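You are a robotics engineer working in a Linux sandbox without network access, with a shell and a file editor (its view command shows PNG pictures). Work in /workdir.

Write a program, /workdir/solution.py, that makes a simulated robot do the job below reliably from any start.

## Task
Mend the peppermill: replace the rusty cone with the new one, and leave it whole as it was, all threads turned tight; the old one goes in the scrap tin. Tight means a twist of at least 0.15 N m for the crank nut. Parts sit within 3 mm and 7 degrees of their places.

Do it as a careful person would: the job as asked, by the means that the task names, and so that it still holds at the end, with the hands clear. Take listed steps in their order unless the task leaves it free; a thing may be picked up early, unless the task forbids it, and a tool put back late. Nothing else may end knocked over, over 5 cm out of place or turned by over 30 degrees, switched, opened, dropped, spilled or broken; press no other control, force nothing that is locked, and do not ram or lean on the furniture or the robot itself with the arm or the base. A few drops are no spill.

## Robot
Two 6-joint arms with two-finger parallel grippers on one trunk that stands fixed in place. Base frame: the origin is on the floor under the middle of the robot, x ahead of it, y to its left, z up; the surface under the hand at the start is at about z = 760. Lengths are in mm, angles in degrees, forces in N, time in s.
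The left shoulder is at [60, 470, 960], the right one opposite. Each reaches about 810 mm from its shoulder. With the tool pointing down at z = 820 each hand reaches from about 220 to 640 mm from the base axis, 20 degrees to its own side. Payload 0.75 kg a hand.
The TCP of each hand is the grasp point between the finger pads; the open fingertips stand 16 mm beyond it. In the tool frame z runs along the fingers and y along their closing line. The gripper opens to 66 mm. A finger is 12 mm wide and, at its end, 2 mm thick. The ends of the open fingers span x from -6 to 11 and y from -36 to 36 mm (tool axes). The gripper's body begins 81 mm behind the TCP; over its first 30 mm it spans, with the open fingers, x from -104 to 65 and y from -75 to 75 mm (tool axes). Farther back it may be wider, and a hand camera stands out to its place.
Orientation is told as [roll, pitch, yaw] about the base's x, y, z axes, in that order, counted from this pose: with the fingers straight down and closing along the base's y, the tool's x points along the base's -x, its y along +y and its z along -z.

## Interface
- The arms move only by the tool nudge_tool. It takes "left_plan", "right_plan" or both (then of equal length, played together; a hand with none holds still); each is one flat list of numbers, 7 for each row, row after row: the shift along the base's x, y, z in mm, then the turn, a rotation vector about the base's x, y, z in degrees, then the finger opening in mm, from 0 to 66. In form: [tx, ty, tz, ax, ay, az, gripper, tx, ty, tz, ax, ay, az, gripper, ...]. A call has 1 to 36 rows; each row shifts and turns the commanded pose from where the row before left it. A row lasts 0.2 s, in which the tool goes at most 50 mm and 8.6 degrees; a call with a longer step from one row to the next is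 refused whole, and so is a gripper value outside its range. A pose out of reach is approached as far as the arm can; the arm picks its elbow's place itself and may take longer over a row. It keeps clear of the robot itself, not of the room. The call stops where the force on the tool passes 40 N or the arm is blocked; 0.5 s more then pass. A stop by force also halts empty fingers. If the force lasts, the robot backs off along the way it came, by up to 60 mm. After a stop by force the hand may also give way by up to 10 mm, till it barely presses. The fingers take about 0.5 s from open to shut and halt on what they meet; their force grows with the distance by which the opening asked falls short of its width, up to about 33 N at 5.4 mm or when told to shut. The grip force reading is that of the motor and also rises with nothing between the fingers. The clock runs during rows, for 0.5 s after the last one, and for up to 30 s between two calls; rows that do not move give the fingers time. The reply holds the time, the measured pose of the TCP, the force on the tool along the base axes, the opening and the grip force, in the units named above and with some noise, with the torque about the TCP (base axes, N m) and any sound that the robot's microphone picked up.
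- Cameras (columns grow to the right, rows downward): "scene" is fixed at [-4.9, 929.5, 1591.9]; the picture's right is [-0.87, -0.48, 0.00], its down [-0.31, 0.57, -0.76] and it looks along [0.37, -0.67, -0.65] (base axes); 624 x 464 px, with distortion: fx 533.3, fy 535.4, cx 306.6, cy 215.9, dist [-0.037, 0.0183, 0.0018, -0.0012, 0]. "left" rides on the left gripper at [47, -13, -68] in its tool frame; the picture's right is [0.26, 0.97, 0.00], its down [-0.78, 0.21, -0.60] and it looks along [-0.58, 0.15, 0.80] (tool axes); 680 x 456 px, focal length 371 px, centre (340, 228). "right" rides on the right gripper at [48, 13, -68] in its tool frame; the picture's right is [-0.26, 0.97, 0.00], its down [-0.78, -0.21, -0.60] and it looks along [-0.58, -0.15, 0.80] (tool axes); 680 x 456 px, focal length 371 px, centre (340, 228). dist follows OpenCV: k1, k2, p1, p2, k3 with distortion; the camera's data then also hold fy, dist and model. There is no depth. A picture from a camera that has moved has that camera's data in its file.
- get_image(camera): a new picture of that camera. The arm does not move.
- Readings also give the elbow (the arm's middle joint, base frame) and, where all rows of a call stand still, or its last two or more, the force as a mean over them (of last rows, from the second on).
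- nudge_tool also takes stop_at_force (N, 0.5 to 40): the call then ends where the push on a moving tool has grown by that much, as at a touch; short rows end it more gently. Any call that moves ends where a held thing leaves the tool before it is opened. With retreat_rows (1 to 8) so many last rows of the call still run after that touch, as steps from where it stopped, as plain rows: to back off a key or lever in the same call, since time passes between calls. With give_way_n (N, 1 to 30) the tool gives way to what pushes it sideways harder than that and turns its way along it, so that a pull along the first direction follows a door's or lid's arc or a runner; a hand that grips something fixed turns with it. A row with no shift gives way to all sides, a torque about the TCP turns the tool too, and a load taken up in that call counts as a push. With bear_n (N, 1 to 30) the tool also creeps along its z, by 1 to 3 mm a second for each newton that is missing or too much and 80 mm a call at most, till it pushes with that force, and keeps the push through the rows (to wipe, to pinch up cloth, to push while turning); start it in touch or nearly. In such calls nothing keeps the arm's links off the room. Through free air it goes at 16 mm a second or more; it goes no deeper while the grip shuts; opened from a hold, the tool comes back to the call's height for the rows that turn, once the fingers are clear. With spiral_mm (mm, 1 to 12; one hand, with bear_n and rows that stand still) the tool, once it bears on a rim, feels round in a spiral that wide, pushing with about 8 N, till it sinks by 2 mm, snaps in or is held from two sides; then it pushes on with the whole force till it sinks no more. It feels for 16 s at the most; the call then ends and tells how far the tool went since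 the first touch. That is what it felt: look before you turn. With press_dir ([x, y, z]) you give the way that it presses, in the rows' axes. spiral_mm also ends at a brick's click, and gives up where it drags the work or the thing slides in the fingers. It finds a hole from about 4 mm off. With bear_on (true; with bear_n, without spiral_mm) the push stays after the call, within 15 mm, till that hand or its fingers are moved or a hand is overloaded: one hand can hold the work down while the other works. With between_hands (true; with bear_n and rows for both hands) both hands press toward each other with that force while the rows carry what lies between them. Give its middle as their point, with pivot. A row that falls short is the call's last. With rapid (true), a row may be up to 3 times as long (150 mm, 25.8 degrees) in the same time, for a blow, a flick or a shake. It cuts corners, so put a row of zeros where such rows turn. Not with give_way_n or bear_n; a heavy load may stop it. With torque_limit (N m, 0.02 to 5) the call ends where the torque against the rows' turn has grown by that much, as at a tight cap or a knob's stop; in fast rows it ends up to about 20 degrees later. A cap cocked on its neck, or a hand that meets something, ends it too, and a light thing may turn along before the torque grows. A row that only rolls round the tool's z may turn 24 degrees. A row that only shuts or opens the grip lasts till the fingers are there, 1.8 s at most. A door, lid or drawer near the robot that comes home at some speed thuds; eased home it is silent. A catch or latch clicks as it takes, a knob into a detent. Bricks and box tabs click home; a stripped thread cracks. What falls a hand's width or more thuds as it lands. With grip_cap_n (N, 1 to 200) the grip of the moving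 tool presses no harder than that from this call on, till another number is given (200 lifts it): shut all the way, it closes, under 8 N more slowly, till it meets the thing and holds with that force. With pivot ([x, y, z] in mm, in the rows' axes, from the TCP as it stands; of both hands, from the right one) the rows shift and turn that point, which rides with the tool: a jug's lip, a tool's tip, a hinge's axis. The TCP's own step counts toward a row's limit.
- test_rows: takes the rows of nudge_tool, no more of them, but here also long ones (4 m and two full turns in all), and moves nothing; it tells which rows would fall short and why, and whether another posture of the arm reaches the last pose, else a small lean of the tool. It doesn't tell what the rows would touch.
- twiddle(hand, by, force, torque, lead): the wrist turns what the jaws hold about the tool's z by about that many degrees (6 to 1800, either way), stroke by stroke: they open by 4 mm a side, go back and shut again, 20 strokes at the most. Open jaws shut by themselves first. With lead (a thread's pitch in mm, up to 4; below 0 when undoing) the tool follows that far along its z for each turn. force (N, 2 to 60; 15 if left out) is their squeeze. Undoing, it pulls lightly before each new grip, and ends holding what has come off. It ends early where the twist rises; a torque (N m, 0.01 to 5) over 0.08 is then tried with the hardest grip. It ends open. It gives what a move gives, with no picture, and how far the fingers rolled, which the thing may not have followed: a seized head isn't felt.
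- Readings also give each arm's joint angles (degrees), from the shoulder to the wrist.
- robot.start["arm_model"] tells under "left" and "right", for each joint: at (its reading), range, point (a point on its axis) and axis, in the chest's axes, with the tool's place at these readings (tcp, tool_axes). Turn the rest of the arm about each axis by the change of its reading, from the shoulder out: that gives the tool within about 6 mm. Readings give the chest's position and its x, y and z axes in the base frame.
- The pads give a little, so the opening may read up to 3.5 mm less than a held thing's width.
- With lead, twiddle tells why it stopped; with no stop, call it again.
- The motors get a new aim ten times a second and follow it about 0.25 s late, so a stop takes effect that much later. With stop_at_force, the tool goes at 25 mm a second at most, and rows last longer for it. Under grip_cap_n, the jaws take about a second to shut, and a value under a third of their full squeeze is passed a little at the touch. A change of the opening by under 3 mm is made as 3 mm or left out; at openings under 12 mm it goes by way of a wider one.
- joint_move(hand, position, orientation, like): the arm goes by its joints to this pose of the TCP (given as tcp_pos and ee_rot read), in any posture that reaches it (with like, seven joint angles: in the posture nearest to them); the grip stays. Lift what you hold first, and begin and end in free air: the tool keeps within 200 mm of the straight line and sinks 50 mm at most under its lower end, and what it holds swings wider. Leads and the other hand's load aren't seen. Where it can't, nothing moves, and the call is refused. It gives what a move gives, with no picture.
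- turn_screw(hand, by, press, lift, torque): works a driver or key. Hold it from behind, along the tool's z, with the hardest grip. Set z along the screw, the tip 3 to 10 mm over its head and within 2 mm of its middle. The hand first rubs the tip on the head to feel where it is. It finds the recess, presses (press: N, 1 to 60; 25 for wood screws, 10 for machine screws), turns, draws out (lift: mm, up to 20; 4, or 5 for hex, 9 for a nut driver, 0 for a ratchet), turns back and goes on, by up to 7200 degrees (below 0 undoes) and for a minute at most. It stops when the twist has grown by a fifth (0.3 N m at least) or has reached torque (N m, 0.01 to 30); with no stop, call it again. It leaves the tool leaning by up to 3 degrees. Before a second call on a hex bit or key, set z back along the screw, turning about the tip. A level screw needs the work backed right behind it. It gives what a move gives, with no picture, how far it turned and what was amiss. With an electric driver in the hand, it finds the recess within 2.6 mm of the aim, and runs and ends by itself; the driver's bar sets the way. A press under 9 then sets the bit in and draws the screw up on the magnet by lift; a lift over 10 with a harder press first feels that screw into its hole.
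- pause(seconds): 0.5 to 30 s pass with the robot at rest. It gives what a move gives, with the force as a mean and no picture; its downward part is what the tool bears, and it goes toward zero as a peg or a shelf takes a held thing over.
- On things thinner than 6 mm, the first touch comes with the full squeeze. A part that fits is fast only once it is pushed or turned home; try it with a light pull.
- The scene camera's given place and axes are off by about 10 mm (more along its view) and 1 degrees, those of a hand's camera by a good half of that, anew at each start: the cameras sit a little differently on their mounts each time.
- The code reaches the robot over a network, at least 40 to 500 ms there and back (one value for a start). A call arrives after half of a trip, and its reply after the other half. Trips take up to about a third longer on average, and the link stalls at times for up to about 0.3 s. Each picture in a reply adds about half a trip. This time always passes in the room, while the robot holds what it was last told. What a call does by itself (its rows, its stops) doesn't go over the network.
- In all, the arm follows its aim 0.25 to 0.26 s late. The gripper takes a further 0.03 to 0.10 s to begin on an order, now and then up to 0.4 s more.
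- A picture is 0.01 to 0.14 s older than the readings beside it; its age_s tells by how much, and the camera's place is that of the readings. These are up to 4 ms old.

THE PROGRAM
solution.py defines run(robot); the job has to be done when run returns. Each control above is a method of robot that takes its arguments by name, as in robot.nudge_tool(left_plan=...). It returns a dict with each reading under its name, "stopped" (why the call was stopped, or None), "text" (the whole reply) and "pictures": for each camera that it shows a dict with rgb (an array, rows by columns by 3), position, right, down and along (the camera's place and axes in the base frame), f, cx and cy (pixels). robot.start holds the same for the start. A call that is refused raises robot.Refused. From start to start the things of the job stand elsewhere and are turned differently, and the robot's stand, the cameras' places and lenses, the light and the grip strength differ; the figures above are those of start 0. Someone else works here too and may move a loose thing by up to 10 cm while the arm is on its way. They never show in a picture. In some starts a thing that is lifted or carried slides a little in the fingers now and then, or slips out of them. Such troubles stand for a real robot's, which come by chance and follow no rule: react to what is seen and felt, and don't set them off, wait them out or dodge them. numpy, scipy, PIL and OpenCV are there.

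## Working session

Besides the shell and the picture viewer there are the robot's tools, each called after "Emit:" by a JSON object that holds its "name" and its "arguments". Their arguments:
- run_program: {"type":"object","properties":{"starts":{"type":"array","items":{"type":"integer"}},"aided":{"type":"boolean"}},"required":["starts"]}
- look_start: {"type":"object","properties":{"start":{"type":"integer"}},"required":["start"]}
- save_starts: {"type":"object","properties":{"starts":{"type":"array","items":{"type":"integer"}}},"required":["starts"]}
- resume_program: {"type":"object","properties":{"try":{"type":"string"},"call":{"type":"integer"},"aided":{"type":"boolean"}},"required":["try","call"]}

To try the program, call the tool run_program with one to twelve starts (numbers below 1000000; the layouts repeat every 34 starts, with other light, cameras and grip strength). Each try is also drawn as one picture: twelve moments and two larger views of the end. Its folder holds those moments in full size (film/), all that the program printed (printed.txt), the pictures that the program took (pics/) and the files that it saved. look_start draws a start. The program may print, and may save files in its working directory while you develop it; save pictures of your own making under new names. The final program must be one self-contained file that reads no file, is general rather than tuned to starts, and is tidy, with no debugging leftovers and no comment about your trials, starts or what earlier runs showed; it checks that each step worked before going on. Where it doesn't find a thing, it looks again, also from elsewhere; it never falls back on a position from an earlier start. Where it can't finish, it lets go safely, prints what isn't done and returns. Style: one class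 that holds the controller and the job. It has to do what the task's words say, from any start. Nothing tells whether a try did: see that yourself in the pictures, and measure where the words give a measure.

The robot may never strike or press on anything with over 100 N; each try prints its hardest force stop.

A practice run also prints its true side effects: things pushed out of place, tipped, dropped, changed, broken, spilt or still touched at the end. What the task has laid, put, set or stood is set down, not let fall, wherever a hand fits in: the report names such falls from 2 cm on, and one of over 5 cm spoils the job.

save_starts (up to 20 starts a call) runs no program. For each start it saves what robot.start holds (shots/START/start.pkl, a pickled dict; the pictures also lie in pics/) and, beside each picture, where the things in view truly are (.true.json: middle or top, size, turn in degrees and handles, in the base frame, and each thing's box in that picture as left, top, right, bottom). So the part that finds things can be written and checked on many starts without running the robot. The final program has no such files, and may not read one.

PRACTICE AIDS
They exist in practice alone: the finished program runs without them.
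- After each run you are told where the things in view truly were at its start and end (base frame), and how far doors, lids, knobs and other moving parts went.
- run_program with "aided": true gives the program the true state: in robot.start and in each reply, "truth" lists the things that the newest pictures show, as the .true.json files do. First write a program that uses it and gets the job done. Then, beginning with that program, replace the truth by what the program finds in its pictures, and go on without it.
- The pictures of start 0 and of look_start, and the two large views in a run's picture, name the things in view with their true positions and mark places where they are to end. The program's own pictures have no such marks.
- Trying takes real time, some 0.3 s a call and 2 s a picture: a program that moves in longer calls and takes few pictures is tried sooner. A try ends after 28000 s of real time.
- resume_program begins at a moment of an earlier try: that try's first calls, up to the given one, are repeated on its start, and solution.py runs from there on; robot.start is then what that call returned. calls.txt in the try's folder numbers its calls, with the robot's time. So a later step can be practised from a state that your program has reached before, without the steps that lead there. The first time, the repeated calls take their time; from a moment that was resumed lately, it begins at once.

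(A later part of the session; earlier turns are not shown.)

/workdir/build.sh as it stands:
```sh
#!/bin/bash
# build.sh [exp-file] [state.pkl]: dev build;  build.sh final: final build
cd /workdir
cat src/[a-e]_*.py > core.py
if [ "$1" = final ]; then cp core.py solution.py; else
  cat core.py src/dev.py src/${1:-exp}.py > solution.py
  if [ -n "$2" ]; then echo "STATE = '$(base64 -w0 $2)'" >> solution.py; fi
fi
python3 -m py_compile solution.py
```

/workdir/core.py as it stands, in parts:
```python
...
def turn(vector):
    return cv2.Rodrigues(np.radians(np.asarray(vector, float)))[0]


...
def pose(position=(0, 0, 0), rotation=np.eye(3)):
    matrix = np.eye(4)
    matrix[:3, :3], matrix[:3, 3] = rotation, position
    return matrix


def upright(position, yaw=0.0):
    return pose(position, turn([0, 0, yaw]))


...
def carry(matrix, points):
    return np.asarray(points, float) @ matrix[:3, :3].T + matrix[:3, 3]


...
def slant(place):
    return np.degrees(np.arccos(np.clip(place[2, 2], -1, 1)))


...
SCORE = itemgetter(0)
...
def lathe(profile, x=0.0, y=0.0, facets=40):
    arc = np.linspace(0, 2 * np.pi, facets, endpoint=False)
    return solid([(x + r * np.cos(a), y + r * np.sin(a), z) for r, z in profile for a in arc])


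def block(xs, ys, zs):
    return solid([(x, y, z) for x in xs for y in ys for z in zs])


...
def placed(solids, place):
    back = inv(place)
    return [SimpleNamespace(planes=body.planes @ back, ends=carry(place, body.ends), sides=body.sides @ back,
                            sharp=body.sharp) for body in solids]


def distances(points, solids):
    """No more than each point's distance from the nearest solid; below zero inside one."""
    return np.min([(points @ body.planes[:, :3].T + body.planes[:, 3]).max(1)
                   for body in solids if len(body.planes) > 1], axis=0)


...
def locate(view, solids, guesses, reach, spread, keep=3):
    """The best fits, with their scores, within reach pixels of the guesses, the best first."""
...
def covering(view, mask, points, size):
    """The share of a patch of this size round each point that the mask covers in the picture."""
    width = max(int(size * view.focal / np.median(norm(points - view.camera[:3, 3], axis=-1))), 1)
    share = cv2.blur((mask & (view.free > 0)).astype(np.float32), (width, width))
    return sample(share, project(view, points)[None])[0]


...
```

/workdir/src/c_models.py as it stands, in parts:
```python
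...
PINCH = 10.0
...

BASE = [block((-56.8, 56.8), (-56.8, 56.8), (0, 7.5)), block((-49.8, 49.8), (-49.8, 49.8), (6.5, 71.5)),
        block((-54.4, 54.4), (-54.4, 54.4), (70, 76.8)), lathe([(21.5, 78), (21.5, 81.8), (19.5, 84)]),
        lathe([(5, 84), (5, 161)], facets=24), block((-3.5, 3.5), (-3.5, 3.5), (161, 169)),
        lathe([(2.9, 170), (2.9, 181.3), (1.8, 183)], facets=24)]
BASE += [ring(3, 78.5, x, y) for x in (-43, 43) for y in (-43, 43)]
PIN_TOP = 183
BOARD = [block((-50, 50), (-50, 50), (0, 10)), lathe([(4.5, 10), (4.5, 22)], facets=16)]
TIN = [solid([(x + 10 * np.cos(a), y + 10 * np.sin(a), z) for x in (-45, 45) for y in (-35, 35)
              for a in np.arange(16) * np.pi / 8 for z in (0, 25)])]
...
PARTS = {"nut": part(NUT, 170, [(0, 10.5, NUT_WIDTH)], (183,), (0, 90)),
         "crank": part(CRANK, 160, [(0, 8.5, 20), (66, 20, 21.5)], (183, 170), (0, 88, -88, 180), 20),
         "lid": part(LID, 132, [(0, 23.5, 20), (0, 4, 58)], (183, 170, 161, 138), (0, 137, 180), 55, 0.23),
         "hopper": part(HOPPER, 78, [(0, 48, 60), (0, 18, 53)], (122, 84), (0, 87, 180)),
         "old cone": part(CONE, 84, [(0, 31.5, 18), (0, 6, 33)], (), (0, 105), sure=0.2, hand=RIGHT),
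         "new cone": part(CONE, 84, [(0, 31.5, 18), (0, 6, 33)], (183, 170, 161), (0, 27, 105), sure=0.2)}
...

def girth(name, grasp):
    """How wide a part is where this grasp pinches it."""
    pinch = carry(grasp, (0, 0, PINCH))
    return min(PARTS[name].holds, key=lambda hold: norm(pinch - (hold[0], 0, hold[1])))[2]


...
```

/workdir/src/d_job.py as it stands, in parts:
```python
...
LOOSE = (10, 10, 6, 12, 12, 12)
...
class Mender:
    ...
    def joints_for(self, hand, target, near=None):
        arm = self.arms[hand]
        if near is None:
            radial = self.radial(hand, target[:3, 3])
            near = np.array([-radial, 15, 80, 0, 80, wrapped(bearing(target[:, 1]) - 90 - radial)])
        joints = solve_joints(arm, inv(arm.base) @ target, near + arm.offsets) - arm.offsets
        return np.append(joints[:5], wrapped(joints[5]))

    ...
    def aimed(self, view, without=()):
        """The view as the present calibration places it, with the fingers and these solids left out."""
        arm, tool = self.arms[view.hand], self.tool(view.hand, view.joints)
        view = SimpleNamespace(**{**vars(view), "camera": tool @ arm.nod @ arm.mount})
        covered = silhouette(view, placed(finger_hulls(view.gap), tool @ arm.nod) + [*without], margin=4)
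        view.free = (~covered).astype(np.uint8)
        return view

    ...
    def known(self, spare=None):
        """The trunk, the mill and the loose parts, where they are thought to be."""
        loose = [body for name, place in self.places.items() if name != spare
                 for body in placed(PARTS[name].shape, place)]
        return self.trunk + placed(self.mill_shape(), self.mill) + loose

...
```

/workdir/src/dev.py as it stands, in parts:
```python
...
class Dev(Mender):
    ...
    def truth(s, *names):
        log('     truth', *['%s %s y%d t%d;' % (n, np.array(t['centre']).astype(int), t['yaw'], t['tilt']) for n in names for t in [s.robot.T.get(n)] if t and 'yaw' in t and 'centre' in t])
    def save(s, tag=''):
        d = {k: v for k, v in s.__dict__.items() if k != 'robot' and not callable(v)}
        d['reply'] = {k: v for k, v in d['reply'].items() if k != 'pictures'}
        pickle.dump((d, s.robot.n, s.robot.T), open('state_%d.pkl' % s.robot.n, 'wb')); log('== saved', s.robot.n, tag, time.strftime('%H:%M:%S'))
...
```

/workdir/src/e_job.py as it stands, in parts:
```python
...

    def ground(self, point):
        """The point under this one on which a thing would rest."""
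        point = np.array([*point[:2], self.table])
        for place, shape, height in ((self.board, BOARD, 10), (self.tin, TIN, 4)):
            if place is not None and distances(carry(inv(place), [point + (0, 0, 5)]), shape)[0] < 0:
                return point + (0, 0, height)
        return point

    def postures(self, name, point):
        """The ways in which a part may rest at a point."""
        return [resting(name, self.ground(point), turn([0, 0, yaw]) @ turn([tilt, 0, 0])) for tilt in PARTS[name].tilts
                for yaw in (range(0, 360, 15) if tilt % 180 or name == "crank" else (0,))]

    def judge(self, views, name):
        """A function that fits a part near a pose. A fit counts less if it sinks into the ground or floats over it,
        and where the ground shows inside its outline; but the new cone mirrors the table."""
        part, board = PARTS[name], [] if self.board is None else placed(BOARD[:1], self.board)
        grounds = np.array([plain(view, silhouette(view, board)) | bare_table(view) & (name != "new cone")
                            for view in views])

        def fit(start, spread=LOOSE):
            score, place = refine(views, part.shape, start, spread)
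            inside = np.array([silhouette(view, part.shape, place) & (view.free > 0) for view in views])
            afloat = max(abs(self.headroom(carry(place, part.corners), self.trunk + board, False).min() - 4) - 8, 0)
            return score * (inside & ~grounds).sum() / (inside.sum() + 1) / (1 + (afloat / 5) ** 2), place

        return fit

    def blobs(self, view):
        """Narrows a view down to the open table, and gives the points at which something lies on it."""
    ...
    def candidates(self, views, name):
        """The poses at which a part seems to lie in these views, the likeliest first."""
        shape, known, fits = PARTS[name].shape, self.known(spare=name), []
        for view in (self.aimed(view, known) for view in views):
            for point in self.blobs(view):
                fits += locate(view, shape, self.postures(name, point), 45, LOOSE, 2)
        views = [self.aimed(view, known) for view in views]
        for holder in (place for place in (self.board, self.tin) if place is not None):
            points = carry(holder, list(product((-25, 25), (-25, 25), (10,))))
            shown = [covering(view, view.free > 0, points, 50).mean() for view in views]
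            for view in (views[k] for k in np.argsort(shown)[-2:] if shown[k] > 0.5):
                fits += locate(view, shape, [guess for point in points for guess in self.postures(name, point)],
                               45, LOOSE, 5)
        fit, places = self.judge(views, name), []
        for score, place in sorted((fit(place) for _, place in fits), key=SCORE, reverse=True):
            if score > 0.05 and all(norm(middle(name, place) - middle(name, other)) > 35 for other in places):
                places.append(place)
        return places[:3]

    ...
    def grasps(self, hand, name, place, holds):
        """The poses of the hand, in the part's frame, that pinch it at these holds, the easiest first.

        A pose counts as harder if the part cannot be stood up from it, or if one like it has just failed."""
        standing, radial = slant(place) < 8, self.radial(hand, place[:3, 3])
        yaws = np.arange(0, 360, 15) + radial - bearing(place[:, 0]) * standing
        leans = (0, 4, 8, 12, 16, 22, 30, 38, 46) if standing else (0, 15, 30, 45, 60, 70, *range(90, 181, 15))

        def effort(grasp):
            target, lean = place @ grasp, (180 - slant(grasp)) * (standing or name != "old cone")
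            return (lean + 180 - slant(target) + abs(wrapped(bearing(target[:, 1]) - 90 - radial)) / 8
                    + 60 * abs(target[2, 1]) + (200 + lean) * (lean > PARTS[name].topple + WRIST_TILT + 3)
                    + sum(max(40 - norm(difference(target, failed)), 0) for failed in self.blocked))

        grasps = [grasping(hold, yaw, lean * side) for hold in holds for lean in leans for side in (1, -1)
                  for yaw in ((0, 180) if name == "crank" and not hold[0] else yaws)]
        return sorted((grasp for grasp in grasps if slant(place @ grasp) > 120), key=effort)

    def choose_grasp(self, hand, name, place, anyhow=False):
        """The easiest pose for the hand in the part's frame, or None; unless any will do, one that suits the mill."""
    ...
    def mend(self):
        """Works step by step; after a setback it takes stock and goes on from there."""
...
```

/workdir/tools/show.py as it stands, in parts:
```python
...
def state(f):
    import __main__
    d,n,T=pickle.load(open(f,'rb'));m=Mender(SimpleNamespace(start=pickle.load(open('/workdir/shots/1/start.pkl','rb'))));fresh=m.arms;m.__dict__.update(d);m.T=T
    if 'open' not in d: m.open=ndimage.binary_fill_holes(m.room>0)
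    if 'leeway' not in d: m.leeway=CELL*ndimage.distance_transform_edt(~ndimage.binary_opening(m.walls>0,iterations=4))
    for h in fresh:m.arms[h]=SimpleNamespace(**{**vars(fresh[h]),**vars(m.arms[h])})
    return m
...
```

```bash
cd /workdir && python3 - <<'E'
def sub(f,a,b):
    s=open(f).read(); assert s.count(a)==1,(f,a,s.count(a)); open(f,'w').write(s.replace(a,b))
D,E,C='src/d_job.py','src/e_job.py','src/c_models.py'
sub(E,'''    def ground(self, point):
        """The point under this one on which a thing would rest."""
        point = np.array([*point[:2], self.table])
        for place, shape, height in ((self.board, BOARD, 10), (self.tin, TIN, 4)):
            if place is not None and distances(carry(inv(place), [point + (0, 0, 5)]), shape)[0] < 0:
''','''    def stands(self):
        """The things on which a part may come to rest: pose, shape and height of each."""
        return [stand for stand in ((self.board, BOARD, 10), (self.tin, TIN, 4), (self.mill, BASE, 77))
                if stand[0] is not None]

    def ground(self, point):
        """The point under this one on which a thing would rest."""
        point = np.array([*point[:2], self.table])
        for place, shape, height in self.stands():
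            if distances(carry(inv(place), [point + (0, 0, 5)]), shape)[0] < 0:
''')
sub(E,'''                            for view in views])

        def fit(start''','''                            for view in views])
        supports = self.trunk + board + placed(PLATE, self.mill)

        def fit(start''')
sub(E,'self.trunk + board, False).min() - 4)','supports, False).min() - 4)')
s=open(E).read(); a=s.index('        shape, known, fits = PARTS[name].shape, self.known(spare=name), []'); b=s.index('            if score > 0.05 and all(')
s=s[:a]+'''        shape, known, fits, places = PARTS[name].shape, self.known(spare=name), [], []
        fit = self.judge([self.aimed(view, known) for view in views], name)
        for view in (self.aimed(view, known) for view in views):
            for point in self.blobs(view):
                fits += [fit(place) for _, place in locate(view, shape, self.postures(name, point), 45, LOOSE, 2)]
        for stand, _, height in self.stands():
            points = carry(stand, list(product((-28, 28), (-28, 28), (height,))))
            higher = [body for body in known if body.ends[..., 2].max() > points[0, 2] + 3]
            views = [self.aimed(view, higher) for view in views]
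            fit, guesses = self.judge(views, name), [guess for point in points for guess in self.postures(name, point)]
            shown = [covering(view, view.free > 0, points, 50).mean() for view in views]
            for view in (views[k] for k in np.argsort(shown)[-2:] if shown[k] > 0.5):
                fits += [fit(place) for _, place in locate(view, shape, guesses, 45, LOOSE, 5)]
        for score, place in sorted(fits, key=SCORE, reverse=True):
'''+s[b:]
open(E,'w').write(s)
sub(C,'''BASE = [block((-56.8, 56.8), (-56.8, 56.8), (0, 7.5)), block((-49.8, 49.8), (-49.8, 49.8), (6.5, 71.5)),
        block((-54.4, 54.4), (-54.4, 54.4), (70, 76.8)), lathe([(21.5, 78), (21.5, 81.8), (19.5, 84)]),
        lathe([(5, 84), (5, 161)], facets=24), block((-3.5, 3.5), (-3.5, 3.5), (161, 169)),
        lathe([(2.9, 170), (2.9, 181.3), (1.8, 183)], facets=24)]
''','''PLATE = [block((-54.4, 54.4), (-54.4, 54.4), (70, 76.8))]
BASE = [block((-56.8, 56.8), (-56.8, 56.8), (0, 7.5)), block((-49.8, 49.8), (-49.8, 49.8), (6.5, 71.5)), *PLATE,
        lathe([(21.5, 78), (21.5, 81.8), (19.5, 84)]), lathe([(5, 84), (5, 161)], facets=24),
        block((-3.5, 3.5), (-3.5, 3.5), (161, 169)), lathe([(2.9, 170), (2.9, 181.3), (1.8, 183)], facets=24)]
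''')
# pinch by the ends
sub(C,'''def girth(name, grasp):
    """How wide a part is where this grasp pinches it."""
    pinch = carry(grasp, (0, 0, PINCH))
''','''def grasping_ends(name, yaw, side):
    """The hand's pose, in the part's frame, as it pinches the part by its two ends."""
    return upright((0, 0, PARTS[name].corners[:, 2].max() / 2), yaw) @ pose(rotation=turn([90 * side, 0, 0])) @ pose(
        (0, 0, -PINCH - 3))


def girth(name, grasp):
    """How wide a part is where this grasp pinches it."""
    if abs(grasp[2, 1]) > 0.7:
        return PARTS[name].corners[:, 2].max()
    pinch = carry(grasp, (0, 0, PINCH))
''')
sub(E,'''        return sorted((grasp for grasp in grasps if slant(place @ grasp) > 120), key=effort)
''','''        ends = [grasping_ends(name, yaw, side) for yaw in yaws for side in (1, -1) if name != "crank"]
        return [grasp for group in (grasps, ends) for grasp in sorted(group, key=effort) if slant(place @ grasp) > 120]
''')
E
./build.sh exp_drop; cat tools/cand.py; python3 - <<'E'
import sys; sys.path.insert(0,'tools')
from show import *
f=sorted(glob.glob('runs/040_start42/state_*.pkl'),key=lambda f:int(f.split('_')[-1][:-4])); print([x[-7:-4] for x in f])
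m=state(f[-3]); pl=m.places['new cone']
for h in('left','right'):
    g=m.choose_grasp(h,'new cone',pl,True); print(None if g is None else (girth('new cone',g),180-slant(pl@g),m.joints_for(h,pl@g)))
E
```

```text
from exam import *
import time
def searches():
    out=[]
    for r in sorted(glob.glob('runs/03[5789]_start*')):
        vs=sorted(int(os.path.basename(f)[1:-4]) for f in glob.glob(r+'/v*.png')); last=0; cnt={}
        for l in open(r+'/log.txt'):
            g=re.match(r'#(\d+) (\w+) ?(\D*) ',l) or re.match(r'== saved (\d+)()()',l)
            if not g: continue
            n=int(g[1])
            if g[2]=='examine':
                k=[v for v in vs if last<v<=n][:-2]; name=g[3].strip()
                if len(k)>=3:
                    cnt[name]=cnt.get(name,0)+1
                    if cnt[name]<=(1 if name=='new cone' and n<100 else 4): out.append((r,name,k))
            last=n
    return out
if __name__=='__main__':
    S=searches()[int(sys.argv[1])::2]
    for r,name,k in S:
        if len(sys.argv)>2 and not re.search(sys.argv[2],'%s %s %d'%(r,name,k[0])): continue
        m,_=setup(r,k[-1]); views=[load(r+'/v%03d.png'%i) for i in k]; m.places.pop(name,None)
        T=[v.d['truth'].get(TN[name]) for v in views][-1]
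        t=time.time(); P=m.candidates(views,name); t=time.time()-t; fit=m.judge([m.aimed(v,m.known(name)) for v in views],name)
        print(r[5:],name,k[0],len(k),'true',T and (np.round(T['centre'][:2]).astype(int).tolist(),int(T['tilt'])),['%d:%.2f'%(norm(middle(name,p)[:2]-T['centre'][:2]) if T else -1,fit(p)[0]) for p in P],'%.0fs'%t,flush=True)
['_38', '_50', '188', '210', '216', '239', '263', '287', '309', '350', '372', '378', '401', '407', '426', '432', '442', '446', '456', '460', '470', '474', '484', '488', '498', '502', '512', '516', '526', '530', '540', '544', '554', '558', '568', '572', '582', '586', '596', '600', '610', '614', '624', '628', '638', '642', '652', '656', '666', '669']
(np.float64(38.0), np.float64(39.632493740193496), array([  24.25,   36.79,  101.9 ,   65.93,   32.79, -128.94]))
None
```

```bash
cd /workdir && cat src/exp2.py; ls runs/040_start61/state_4[5-9]*; cat > src/exp2.py <<'E'
def exp(m, L):
    import os
    m.setbacks = 0
    if 'new cone' in m.fitted and 'crank' in m.places and m.handled == 'crank' and m.fitted.get('lid') is not None and m.robot.n == 469: m.fitted.pop('lid')
    m.survey = m.recover
    stop = m.next_step
    def nxt():
        s = stop()
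        return None if m.handled in m.fitted and m.handled != 'lid' else s
    m.next_step = nxt
    m.mend(); m.truth(*m.robot.T); m.save('end')
E
./build.sh exp2 runs/040_start42/state_442.pkl; (python3 tools/cand.py 0 > /tmp/c0.txt 2>&1 &)
```

```text
def exp(m, L):
    m.screw(); m.truth('crank nut', 'mill crank', 'brass hopper'); m.save('tight')
    m.approach_nut(); m.grip_nut(60)
    arm = m.arms[L]; sag = m.slack(L, arm.joints)[0]
    m.send(L, [kinematics(arm, arm.joints + sag - 1.3 * (sag - arm.bias) * (0, 1, 1, 0, 0, 0))[0]] * 2)
    m.note('moments', '', 0, [m.twist(-4) for _ in range(22)])
    m.let_go_nut(); m.grip_nut(-60); m.let_go_nut()
    r = m.robot.twiddle(hand=L, by=120, force=30, torque=0.16, lead=1.0); log(r['text'][:900])
    m.look(L); m.truth('crank nut', 'mill crank', 'brass hopper')
runs/040_start61/state_463.pkl
runs/040_start61/state_469.pkl
```

Emit:
{"name": "resume_program", "arguments": {"try": "040_start42", "call": 442, "aided": true}}

```text
start 42: the program ran to its end; ended at 1019 s after 88 calls; force stops 0; side effects: none; picture: runs/041_start42/film.png
truly, at the start (base frame, mm): peppermill middle [451.0, 99.0, 851.0], turned -114.0 degrees; new cone middle [501.0, 260.0, 789.0], turned 127.0 degrees; brass hopper middle [456.0, 97.0, 868.0], turned -114.0 degrees; hopper lid middle [456.0, 97.0, 906.0], turned -114.0 degrees; mill crank middle [443.0, 66.0, 938.0], turned -114.0 degrees; crank nut middle [456.0, 97.0, 940.0], turned -114.0 degrees; scrap top [517.0, -203.0, 764.0], turned -90.0 degrees; spares board middle [466.0, 270.0, 771.0], turned -78.0 degrees; scrap tin middle [517.0, -203.0, 772.0], turned -90.0 degrees
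truly, at the end (base frame, mm): peppermill middle [446.0, 105.0, 851.0], turned -111.0 degrees; new cone middle [452.0, 103.0, 863.0], turned -123.0 degrees; brass hopper middle [483.0, 393.0, 790.0], turned -123.0 degrees; crank nut middle [340.0, 182.0, 770.0], turned 153.0 degrees; rusty cone middle [521.0, -199.0, 783.0], turned -119.0 degrees; scrap top [517.0, -203.0, 764.0], turned -90.0 degrees; spares board middle [466.0, 273.0, 771.0], turned -78.0 degrees; scrap tin middle [517.0, -203.0, 772.0], turned -90.0 degrees
Not done: the hopper is not in its place; the lid is not in its place; the crank is not in its place; the nut is not in its place; the nut is not tightened.
```

```bash
cd /workdir && grep -v "^== saved" runs/041_start42/log.txt | cut -c1-140; cat /tmp/c0.txt | cut -c1-150; ./build.sh exp2 runs/040_start61/state_469.pkl
```

```text
#446 mill  0.51 [ 0.1  0.4  0.2  0.1  0.  -0. ]
#451 examine new cone 0.44 [502.4 162.9 779.9] yaw -92 tilt 104
#454 hover new cone 0.38 [503.2 163.1 778.6] yaw -93 tilt 104
#460 closed new cone 0.00 err [-0.1 -1.2  1.  -0.2  0.3  0.2] F [-1.4, 0.6, 0.5] gap 37.8
#462 grip new cone 0.44 [-0.9  2.5 -0.1  2.3 -0.4  0.1]
#464 grip new cone 0.45 [-0.   0.1  0.1 -0.3 -0.7  0.8]
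#468 down new cone 1.90 err [ 2.4  0.1  1.9 -0.  -0.6  0.1] F [-2.7, 0.8, 9.2] gap 37.8
#476 examine new cone 0.39 [576.7 337.2 778.7] yaw -51 tilt 105
#479 hover new cone 0.41 [574.8 337.2 778.8] yaw -49 tilt 106
#487 closed new cone 0.00 err [-0.3  0.1  1.3 -0.   0.2  0.4] F [1.6, -0.7, -0.5] gap 32.5
#489 grip new cone 0.44 [ 0.1 -0.9  1.1 -1.2 -1.  -0.2]
#492 grip new cone 0.43 [ 0.2  0.2 -0.2  0.3 -0.   0.3]
#496 down new cone 0.00 err [-1.1 -0.6  1.1  0.2  0.1 -0.2] F [-11.1, 5.5, 4.9] gap 32.5
#504 examine new cone 0.34 [565.3 323.8 760. ] yaw 163 tilt 1
#507 hover new cone 0.30 [564.3 323.7 761.2] yaw 163 tilt 0
#512 closed new cone 0.00 err [-0.4  0.1  0.7  0.1  0.1 -0. ] F [2.9, -0.7, 0.6] gap 16.9
#514 grip new cone 0.44 [ 0.6 -0.6  0.6 -0.1 -0.7 -7.4]
#516 grip new cone 0.50 [ 0.1 -0.1 -0.1 -0.1 -0.1 -0.3]
#516 mill  0.66 [-0.6 -0.4  0.3 -0.1 -0.  -0.3]
#517 aimed new cone 0.00 err [-0.  -0.3  1.3  0.2 -0.4 -0.2] F [5.4, -4.8, 3.6] gap 16.9
#522 lowered new cone 1.35 err [-0.3 -0.1  1.3 -0.1 -0.1  0.1] F [-0.3, 0.3, 9.8] gap 16.9
#527 shaft new cone 0.37 [ 0.   0.2  2.6 -1.2 -1.4 -0.2]
#527 mill  0.45 [ 1.4 -0.2 -1.  -0.1 -0.3  0.4]
#527 shaft new cone 0.37 [-0.  -0.   2.6 -0.8 -1.3 -0.2]
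     truth peppermill [446 105 851] y-111 t0; new cone [452 103 863] y-123 t0; brass hopper [483 393 790] y-123 t0; hopper lid [385 456 774]
035_start17 crank 450 4 true ([329, 235], 0) ['12:0.37', '205:0.14', '387:0.20'] 14s
035_start38 new cone 71 4 true ([419, 223], 104) ['182:0.00', '177:0.00', '109:0.00'] 7s
035_start38 new cone 224 6 true ([419, 223], 104) ['109:0.00', '181:0.00', '177:0.00'] 10s
037_start24 new cone 42 3 true ([430, 375], 25) ['6:0.34', '81:0.12'] 5s
037_start27 new cone 42 3 true ([446, 341], 26) ['10:0.30', '573:0.23', '506:0.24'] 6s
037_start27 nut 559 3 true ([520, 119], 88) ['17:0.44', '254:0.23', '344:0.21'] 4s
037_start27 nut 602 3 true ([520, 119], 88) ['17:0.62', '252:0.17'] 4s
037_start28 new cone 42 3 true ([372, 345], 0) ['2:0.27', '441:0.18', '310:0.15'] 7s
037_start28 new cone 400 4 true ([328, 407], 105) ['5:0.30', '281:0.00', '108:0.16'] 13s
037_start29 new cone 42 3 true ([371, 341], 0) ['4:0.20', '536:0.17', '445:0.17'] 9s
037_start29 hopper 619 3 true ([213, 151], 85) ['208:0.00', '329:0.14', '265:0.04'] 6s
037_start29 hopper 656 4 true ([213, 151], 85) ['2:0.38', '180:0.00', '231:0.01'] 7s
037_start30 hopper 426 3 true ([259, 23], 0) ['9:0.63', '168:0.01', '181:0.20'] 7s
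038_start10 new cone 42 3 true ([395, 318], 0) ['4:0.40', '233:0.05', '407:0.20'] 8s
038_start10 crank 441 3 true ([273, 309], 0) ['6:0.48', '447:0.14', '78:0.14'] 9s
038_start10 crank 490 4 true ([277, 375], 91) ['2:0.45', '269:0.02', '253:0.00'] 8s
038_start22 new cone 42 3 true ([356, 372], 28) ['7:0.32', '510:0.26', '466:0.21'] 6s
038_start22 new cone 550 3 true ([275, 387], 0) ['5:0.27', '301:0.00', '264:0.00'] 9s
038_start22 crank 691 3 true ([345, 229], 91) ['5:0.42', '103:0.00', '400:0.23'] 10s
038_start32 new cone 42 3 true ([489, 405], 0) ['12:0.24', '299:0.03', '63:0.08'] 6s
038_start32 new cone 418 4 true ([489, 405], 0) ['352:0.00', '285:0.00', '13:0.25'] 6s
038_start32 crank 538 4 true ([607, 29], 91) ['18:0.38', '634:0.24', '138:0.00'] 9s
038_start32 crank 592 4 true ([607, 29], 91) ['19:0.28', '637:0.21', '197:0.00'] 8s
038_start33 old cone 341 3 true ([383, -153], 0) ['10:0.28', '387:0.22', '369:0.00'] 6s
038_start33 crank 496 3 true ([309, 57], 0) ['4:0.56', '131:0.00', '551:0.23'] 13s
039_start35 new cone 42 3 true ([467, 307], 0) ['9:0.34', '458:0.27', '195:0.00'] 7s
039_start36 new cone 42 3 true ([538, 358], 0) ['6:0.34', '259:0.00', '73:0.12'] 6s
039_start36 hopper 569 3 true ([402, 470], 0) ['6:0.61', '225:0.05'] 7s
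039_start36 hopper 619 4 true ([122, 707], 180) ['714:0.00', '663:0.00', '698:0.00'] 8s
039_start39 new cone 42 3 true ([366, 365], 105) ['10:0.35', '516:0.22', '51:0.06'] 5s
039_start39 hopper 550 3 true ([317, 365], 0) ['10:0.52', '296:0.00', '265:0.00'] 4s
039_start40 hopper 469 3 true ([437, 656], 0) ['827:0.14'] 4s
039_start40 hopper 514 4 true ([437, 656], 0) ['610:0.00', '619:0.00', '561:0.00'] 7s
039_start61 new cone 42 3 true ([446, 341], 26) ['10:0.31', '560:0.29', '24:0.11'] 5s
039_start61 crank 710 3 true ([614, 142], 161) ['13:0.41', '186:0.05', '44:0.08'] 5s
039_start62 hopper 412 3 true ([273, 360], 0) ['1:0.48', '328:0.02', '278:0.00'] 9s
039_start63 crank 522 3 true ([323, 55], 91) ['5:0.41', '254:0.33', '304:0.03'] 8s
039_start66 new cone 42 3 true ([488, 405], 0) ['12:0.25', '402:0.19', '69:0.08'] 4s
```

```bash
cd /workdir && ls && wc -l src/*.py && cat build.sh && ls runs | tail -8
```

```text
__pycache__
build.sh
core.py
pics
runs
shots
solution.py
src
src_bak_032
src_bak_037
src_bak_039
start0
tools
v
  113 src/a_geometry.py
  279 src/b_shapes.py
  158 src/c_models.py
  516 src/d_job.py
   63 src/dev.py
  698 src/e_job.py
    2 src/exp.py
   11 src/exp2.py
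   22 src/exp_drop.py
   10 src/exp_hand.py
    3 src/exp_id.py
 1875 total
#!/bin/bash
# build.sh [exp-file] [state.pkl]: dev build;  build.sh final: final build
cd /workdir
cat src/[a-e]_*.py > core.py
if [ "$1" = final ]; then cp core.py solution.py; else
  cat core.py src/dev.py src/${1:-exp}.py > solution.py
  if [ -n "$2" ]; then echo "STATE = '$(base64 -w0 $2)'" >> solution.py; fi
fi
python3 -m py_compile solution.py
040_start41
040_start42
040_start43
040_start44
040_start45
040_start61
040_start66
041_start42
```

```bash
cd /workdir && cat src/a_geometry.py src/b_shapes.py
```

```text
"""Mends the peppermill: takes it apart, swaps the rusty cone for the new one, and rebuilds it."""

from itertools import islice, product
from operator import itemgetter
from types import SimpleNamespace

import cv2
import numpy as np
from numpy.linalg import inv, norm
from scipy import ndimage
from scipy.optimize import least_squares
from scipy.spatial import ConvexHull
from scipy.spatial.transform import Rotation


# Poses are 4 x 4 matrices; lengths are in mm and angles in degrees.

DOWN = np.diag([-1.0, 1.0, -1.0])
JOINTS = [0, 1, 3, 4, 5, 6]


def turn(vector):
    return cv2.Rodrigues(np.radians(np.asarray(vector, float)))[0]


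def angles(rotation):
    return Rotation.from_matrix(rotation).as_rotvec(degrees=True)


def pose(position=(0, 0, 0), rotation=np.eye(3)):
    matrix = np.eye(4)
    matrix[:3, :3], matrix[:3, 3] = rotation, position
    return matrix


def upright(position, yaw=0.0):
    return pose(position, turn([0, 0, yaw]))


def pointing(position, yaw, lean=0.0):
    """The pose of a hand that faces along yaw, its fingers leaning forward from straight down."""
    return pose(position, turn([0, 0, yaw]) @ turn([0, -lean, 0]) @ DOWN)


def told_pose(position, orientation):
    """The pose that the robot tells as a position with roll, pitch and yaw."""
    return pose(position, Rotation.from_euler("xyz", orientation, degrees=True).as_matrix() @ DOWN)


def raised(place, height):
    return pose((0, 0, height)) @ place


def shifted(place, step):
    return place @ pose(step[:3], turn(step[3:]))


def carry(matrix, points):
    return np.asarray(points, float) @ matrix[:3, :3].T + matrix[:3, 3]


def difference(to, start):
    """The shift and the turn, in the outer frame's axes, that lead from one pose to another."""
    return np.append(to[:3, 3] - start[:3, 3], angles(to[:3, :3] @ start[:3, :3].T))


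def advanced(place, step):
    return pose(place[:3, 3] + step[:3], turn(step[3:]) @ place[:3, :3])


def bearing(vector):
    return np.degrees(np.arctan2(vector[1], vector[0]))


def heading(yaw):
    return turn([0, 0, yaw])[:, 0]


def wrapped(angle, period=360):
    return (angle + period / 2) % period - period / 2


def slant(place):
    return np.degrees(np.arccos(np.clip(place[2, 2], -1, 1)))


def rigid(axes):
    return Rotation.from_matrix(np.transpose(axes)).as_matrix()


def kinematics(arm, joints):
    """The tool's pose at these joint angles, and its Jacobian."""
    frame, axes, points = np.eye(4), [], []
    for axis, point, change in zip(arm.axes, arm.points, joints - arm.rest):
        axes.append(frame[:3, :3] @ axis)
        points.append(carry(frame, point))
        rotation = turn(axis * change)
        frame = frame @ pose(point - rotation @ point, rotation)
    tool = frame @ arm.tool
    return tool, np.vstack([np.radians(np.cross(axes, tool[:3, 3] - np.array(points))).T, np.transpose(axes)])


def solve_joints(arm, target, joints):
    for _ in range(30):
        tool, jacobian = kinematics(arm, joints)
        error = difference(target, tool)
        if np.abs(error).max() < 0.005:
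            break
        step = np.linalg.solve(jacobian.T @ jacobian + 1e-4 * np.eye(6), jacobian.T @ error)
        joints = joints + step * min(1, 15 / np.abs(step).max())
    return joints


# A thing is modelled as a list of convex solids, whose outline is fitted to the edges in a picture.

SCORE = itemgetter(0)
NEAREST = 15


def solid(points):
    hull = ConvexHull(points)
    first, second = np.repeat(np.arange(len(hull.simplices)), 3), hull.neighbors.ravel()
    ends = hull.simplices[:, [[1, 2], [0, 2], [0, 1]]].reshape(-1, 2)
    bend = np.sum(hull.equations[first, :3] * hull.equations[second, :3], axis=1)
    keep = (first < second) & (bend < 0.9999)
    return SimpleNamespace(planes=np.unique(hull.equations.round(5), axis=0), ends=hull.points[ends[keep]],
                           sides=hull.equations[np.stack([first, second], 1)[keep]], sharp=bend[keep] < 0.8)


def lathe(profile, x=0.0, y=0.0, facets=40):
    arc = np.linspace(0, 2 * np.pi, facets, endpoint=False)
    return solid([(x + r * np.cos(a), y + r * np.sin(a), z) for r, z in profile for a in arc])


def block(xs, ys, zs):
    return solid([(x, y, z) for x in xs for y in ys for z in zs])


def wires(segments):
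    """Bare edges that are seen from every side and hide nothing."""
    sides = np.tile([[0, 0, 0, 1.0], [0, 0, 0, -1.0]], (len(segments), 1, 1))
    return SimpleNamespace(planes=sides[0, :1], ends=np.array(segments, float), sides=sides,
                           sharp=np.zeros(len(segments), bool))


def ring(radius, z, x=0.0, y=0.0, sides=32):
    arc = np.linspace(0, 2 * np.pi, sides + 1) + np.pi / 4
    points = np.stack([x + radius * np.cos(arc), y + radius * np.sin(arc), z + 0 * arc], 1)
    return wires(np.stack([points[:-1], points[1:]], 1))


def placed(solids, place):
    back = inv(place)
    return [SimpleNamespace(planes=body.planes @ back, ends=carry(place, body.ends), sides=body.sides @ back,
                            sharp=body.sharp) for body in solids]


def distances(points, solids):
    """No more than each point's distance from the nearest solid; below zero inside one."""
    return np.min([(points @ body.planes[:, :3].T + body.planes[:, 3]).max(1)
                   for body in solids if len(body.planes) > 1], axis=0)


def hidden(points, eye, solids):
    covered = np.zeros(len(points), bool)
    for body in solids:
        normals, offsets = body.planes[:, :3], body.planes[:, 3] + 0.4
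        here, there = points @ normals.T + offsets, eye @ normals.T + offsets
        crossing = here / (here - there + 1e-12)
        enter = np.where(here > 0, np.where(there > 0, 2, crossing), 0).max(1)
        leave = np.where((here <= 0) & (there > 0), crossing, 1).min(1)
        covered |= enter < leave
    return covered


def outline(solids, eye, spacing):
    """Evenly spaced points, with their tangents, on the silhouettes and creases that the eye sees."""
    points, tangents = [], []
    for body in solids:
        facing = body.sides @ np.append(eye, 1) > 0
        shown = (facing[:, 0] != facing[:, 1]) | (facing.all(1) & body.sharp)
        starts, stops = body.ends[shown].transpose(1, 0, 2)
        length = norm(stops - starts, axis=1)
        count = np.diff(np.round(np.append(0, np.cumsum(length)) / spacing)).astype(int)
        edge = np.repeat(np.arange(len(starts)), count)
        share = (np.arange(len(edge)) - np.repeat(np.cumsum(count) - count, count) + 0.5) / count[edge]
        points.append(starts[edge] + (stops - starts)[edge] * share[:, None])
        tangents.append(((stops - starts) / length[:, None])[edge])
    points, tangents = np.vstack(points), np.vstack(tangents)
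    seen = ~hidden(points, eye, solids)
    return points[seen], tangents[seen]


def prepare(picture, camera):
    """A view: the picture's colours and their slopes, the camera's pose, and which pixels are of use."""
    rgb = np.asarray(picture["rgb"], np.float32) / 255
    lab = cv2.cvtColor(rgb ** 0.8, cv2.COLOR_RGB2Lab)
    smooth = cv2.GaussianBlur(lab * np.float32([1, 1.4, 1.4]), (0, 0), 0.9)
    return SimpleNamespace(picture=picture, lab=lab, camera=camera, focal=picture["f"],
                           slopes=[cv2.Sobel(smooth, -1, dx, 1 - dx, scale=1 / 8) for dx in (1, 0)],
                           centre=np.array([picture["cx"], picture["cy"]]) - 0.5,
                           free=np.ones(lab.shape[:2], np.uint8))


def project(view, points, place=np.eye(4)):
    points = carry(inv(view.camera) @ place, points)
    return view.focal * points[..., :2] / np.maximum(points[..., 2:], 1) + view.centre


def ray(view, pixel):
    direction = (pixel - view.centre) / view.focal @ view.camera[:3, :2].T + view.camera[:3, 2]
    return direction / norm(direction, axis=-1, keepdims=True)


def on_level(view, pixel, height):
    direction = ray(view, pixel)
    return view.camera[:3, 3] + direction * (height - view.camera[2, 3]) / np.minimum(direction[..., 2:], -0.05)


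def sample(image, pixels):
    pixels = pixels.astype(np.float32)
    return cv2.remap(image, pixels[..., 0], pixels[..., 1], cv2.INTER_LINEAR)


def silhouette(view, solids, place=np.eye(4), margin=0):
    mask = np.zeros(view.free.shape, np.uint8)
    for body in solids:
        ends = carry(inv(view.camera) @ place, body.ends)
        ends = ends[(ends[..., 2] > NEAREST).any(1)]
        if len(ends):
            way = ends[:, ::-1] - ends
            ends += way * np.maximum(NEAREST - ends[..., 2:], 0) / (np.abs(way[..., 2:]) + 1e-9)
            pixels = project(view, ends.reshape(-1, 3), view.camera)
            cv2.fillConvexPoly(mask, cv2.convexHull(pixels.round().astype(np.int32)), 1)
    return cv2.dilate(mask, np.ones((2 * margin + 1,) * 2)) > 0


def contour(view, solids, place, pitch=3):
    """The outline's points, their pixels, its normals there, and which of the pixels are of use."""
    eye = carry(inv(place), view.camera[:3, 3])
    points, tangents = outline(solids, eye, pitch * norm(eye) / view.focal)
    pixels = project(view, points, place)
    ahead = project(view, points + 0.1 * tangents, place) - pixels
    normals = ahead[:, ::-1] * [1, -1] / (norm(ahead, axis=1, keepdims=True) + 1e-9)
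    usable = ((pixels > 3) & (pixels < np.array(view.free.shape[::-1]) - 4)).all(1)
    usable[usable] = view.free[tuple(pixels[usable].round().astype(int).T[::-1])] > 0
    return points, pixels, normals, usable


def edge_peaks(view, pixels, normals, reach):
    """Where edges cross each normal of the outline, and how strong they are."""
    steps = np.arange(-reach - 1, reach + 2.0)
    line = pixels[:, None] + steps[:, None] * normals[:, None]
    gx, gy = (sample(slope, line) for slope in view.slopes)
    nx, ny = normals[:, None, :1], normals[:, None, 1:]
    across, along = norm(gx * nx + gy * ny, axis=-1), norm(gx * ny - gy * nx, axis=-1)
    left, middle, right = across[:, :-2], across[:, 1:-1], across[:, 2:]
    peak = (middle > left) & (middle >= right) & (sample(view.free, line)[:, 1:-1] > 0)
    offset = steps[1:-1] + peak * 0.5 * (left - right) / np.minimum(left + right - 2 * middle, -1e-6)
    strength = np.maximum(middle - 1.5 * along[:, 1:-1] - 0.3, 0) * peak
    return offset, strength / (strength + 1.5)


def edge_maps(view):
    """For each of twelve directions, the strength of the edges that face that way."""
    gx, gy = view.slopes
    xx, xy, yy = (gx * gx).sum(2), (gx * gy).sum(2), (gy * gy).sum(2)
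    steepness = [np.sqrt(np.abs(c * c * xx + 2 * c * s * xy + s * s * yy))
                 for c, s, _ in np.float32([heading(angle) for angle in range(0, 180, 15)])]
    strengths = [np.maximum(steepness[k] - 1.5 * steepness[k - 6] - 0.3, 0) for k in range(12)]
    return np.array([255 * cv2.blur(strength / (strength + 1.5), (3, 3)) * view.free for strength in strengths], np.uint8)


def widened(maps, width):
    return np.array([cv2.blur(cv2.dilate(strength, np.ones((width, width))), (width, width)) for strength in maps])


def directions(normals):
    return np.round(bearing(normals.T) / 15).astype(int) % 12


def slide(view, maps, solids, guesses, reach):
    """Slides the outline of each guess over the picture; gives score, guess and the guess swung round the eye
    to where it fits best, the best first."""
    border, side = 2 * reach, 2 * reach + 1
    maps = [np.pad(strength, border) for strength in maps]
    free, eye, found = np.pad(view.free, border).astype(np.float32), view.camera[:3, 3], []
    for guess in guesses:
        _, pixels, normals, _ = contour(view, solids, guess, 4)
        corners = pixels.round().astype(int) + reach
        inside = ((corners >= 0) & (corners <= np.array(free.shape[::-1]) - side)).all(1)
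        if inside.sum() < 10:
            continue
        total, count = np.zeros((2, side, side), np.float32)
        for (x, y), k in zip(corners[inside], directions(normals[inside])):
            total += maps[k][y:y + side, x:x + side]
            count += free[y:y + side, x:x + side]
        scores = total / np.maximum(count, 0.7 * len(pixels))
        shift = np.array(np.unravel_index(scores.argmax(), scores.shape)[::-1]) - reach
        middle = pixels[inside].mean(0)
        swing = turn(np.degrees(np.cross(ray(view, middle), ray(view, middle + shift))))
        found.append((scores.max(), guess, pose(eye - swing @ eye, swing) @ guess))
    return sorted(found, key=SCORE, reverse=True)


def shake(view, ladder, solids, start, spread):
    """Tries a crowd of poses round the start, then ever closer round the best of them."""
    points, _, normals, usable = contour(view, solids, start, 5)
    points, normals = points[usable], normals[usable]
    if len(points) < 8:
        return start
    middle, best, random = points.mean(0), np.zeros((1, 6)), np.random.default_rng(0)
    for maps, share in zip(ladder, (1, 0.5, 0.25, 0.12)):
        steps = best[random.integers(len(best), size=1000)] + random.normal(size=(1000, 6)) * spread * share
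        moved = points + steps[:, None, :3] + np.cross(np.radians(steps[:, None, 3:]), points - middle)
        pixels = project(view, moved, start).round().astype(int).clip(0, np.array(view.free.shape[::-1]) - 1)
        best = steps[np.argsort(-maps[directions(normals), pixels[..., 1], pixels[..., 0]].mean(1))[:15]]
    return shifted(start @ pose(middle), best[0]) @ pose(-middle)


def refine(views, solids, guess, spread, reaches=(10, 5, 3), start=None, shown=0.4):
    """Fits the outline to the edges nearby; spread is how far the guess may be off along and about its axes.

    Gives the mean strength of the edges under the outline, of which at least the share shown counts, and the pose."""
    place = guess if start is None else start
    stiffness = np.diag(1 / np.square(spread))

    def travel(to):
        return np.concatenate([np.sum((project(view, points, to) - pixels) * normals, 1)
                               for view, points, pixels, normals in traces])

    for reach in reaches:
        contours = [(view, *contour(view, solids, place)) for view in views]
        traces = [(view, points[usable], pixels[usable], normals[usable])
                  for view, points, pixels, normals, usable in contours if usable.sum() > 10]
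        if not traces:
            return 0.0, guess
        offset, strength = np.concatenate([edge_peaks(view, *trace, reach) for view, _, *trace in traces], 1)
        slope = np.stack([travel(shifted(place, 0.01 * axis)) for axis in np.eye(6)], 1) / 0.01
        for width in np.geomspace(reach / 2, max(reach / 5, 0.7), 6):
            moved = travel(place)
            pull = strength * np.exp(-0.5 * ((offset - moved[:, None]) / width) ** 2)
            total = pull.sum(1)
            error = (pull * offset).sum(1) / (total + 1e-9) - moved
            weight = total / (total + 0.3) * np.minimum(total, 1) ** 0.5 / (6 * width ** 2)
            away = difference(inv(guess) @ place, np.eye(4))
            place = shifted(place, np.linalg.solve(slope.T * weight @ slope + stiffness,
                                                   slope.T * weight @ error - stiffness @ away))
    return total.sum() / max(len(total), shown * sum(len(entry[1]) for entry in contours)), place


def locate(view, solids, guesses, reach, spread, keep=3):
    """The best fits, with their scores, within reach pixels of the guesses, the best first."""
    maps, fits = edge_maps(view), []
    ladder = [widened(maps, width) for width in (7, 5, 3, 1)]
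    for _, guess, swung in slide(view, maps, solids, guesses, reach)[:keep]:
        start = shake(view, ladder, solids, swung, np.minimum(spread, (3, 3, 7, 8, 8, 8)))
        fits.append(refine([view], solids, pose(start[:3, 3], guess[:3, :3]), spread, (6, 3, 3), start))
    return sorted(fits, key=SCORE, reverse=True) or [(0.0, guesses[0])]


def bare_table(view):
    """The pixels of the table: the largest smooth green patch, glare and all, and the patches of like colour."""
    slope = norm(np.dstack(view.slopes), axis=2)
    smooth = ndimage.binary_opening((slope < max(2, 3 * np.median(slope))) & (view.free > 0), iterations=3)
    patches, count = ndimage.label(smooth)
    labels = np.arange(count + 1)
    green = ndimage.sum(smooth & (view.lab[..., 1] < -4), patches, labels)
    colours = np.transpose([ndimage.mean(view.lab[..., channel], patches, labels) for channel in (1, 2)])
    table = smooth & (norm(colours - colours[green.argmax()], axis=1) < 4)[patches]
    return table | ndimage.binary_closing(table, iterations=5)


def plain(view, region):
    """The pixels of a region that have its prevailing colour."""
    region, lab = region & (view.free > 0), cv2.GaussianBlur(view.lab, (0, 0), 1.5) * (0.6, 1, 1)
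    return region & (norm(lab - np.median(lab[region], axis=0), axis=2) < 9) if region.any() else region


def warm(view, chroma):
    """The pixels that are red, orange or brown, and at least this strong in colour."""
    a, b = cv2.GaussianBlur(view.lab, (0, 0), 1.5).transpose(2, 0, 1)[1:]
    return (np.abs(bearing((a, b)) - 60) < 50) & (np.hypot(a, b) > chroma) & ~bare_table(view)


def covering(view, mask, points, size):
    """The share of a patch of this size round each point that the mask covers in the picture."""
    width = max(int(size * view.focal / np.median(norm(points - view.camera[:3, 3], axis=-1))), 1)
    share = cv2.blur((mask & (view.free > 0)).astype(np.float32), (width, width))
    return sample(share, project(view, points)[None])[0]
```

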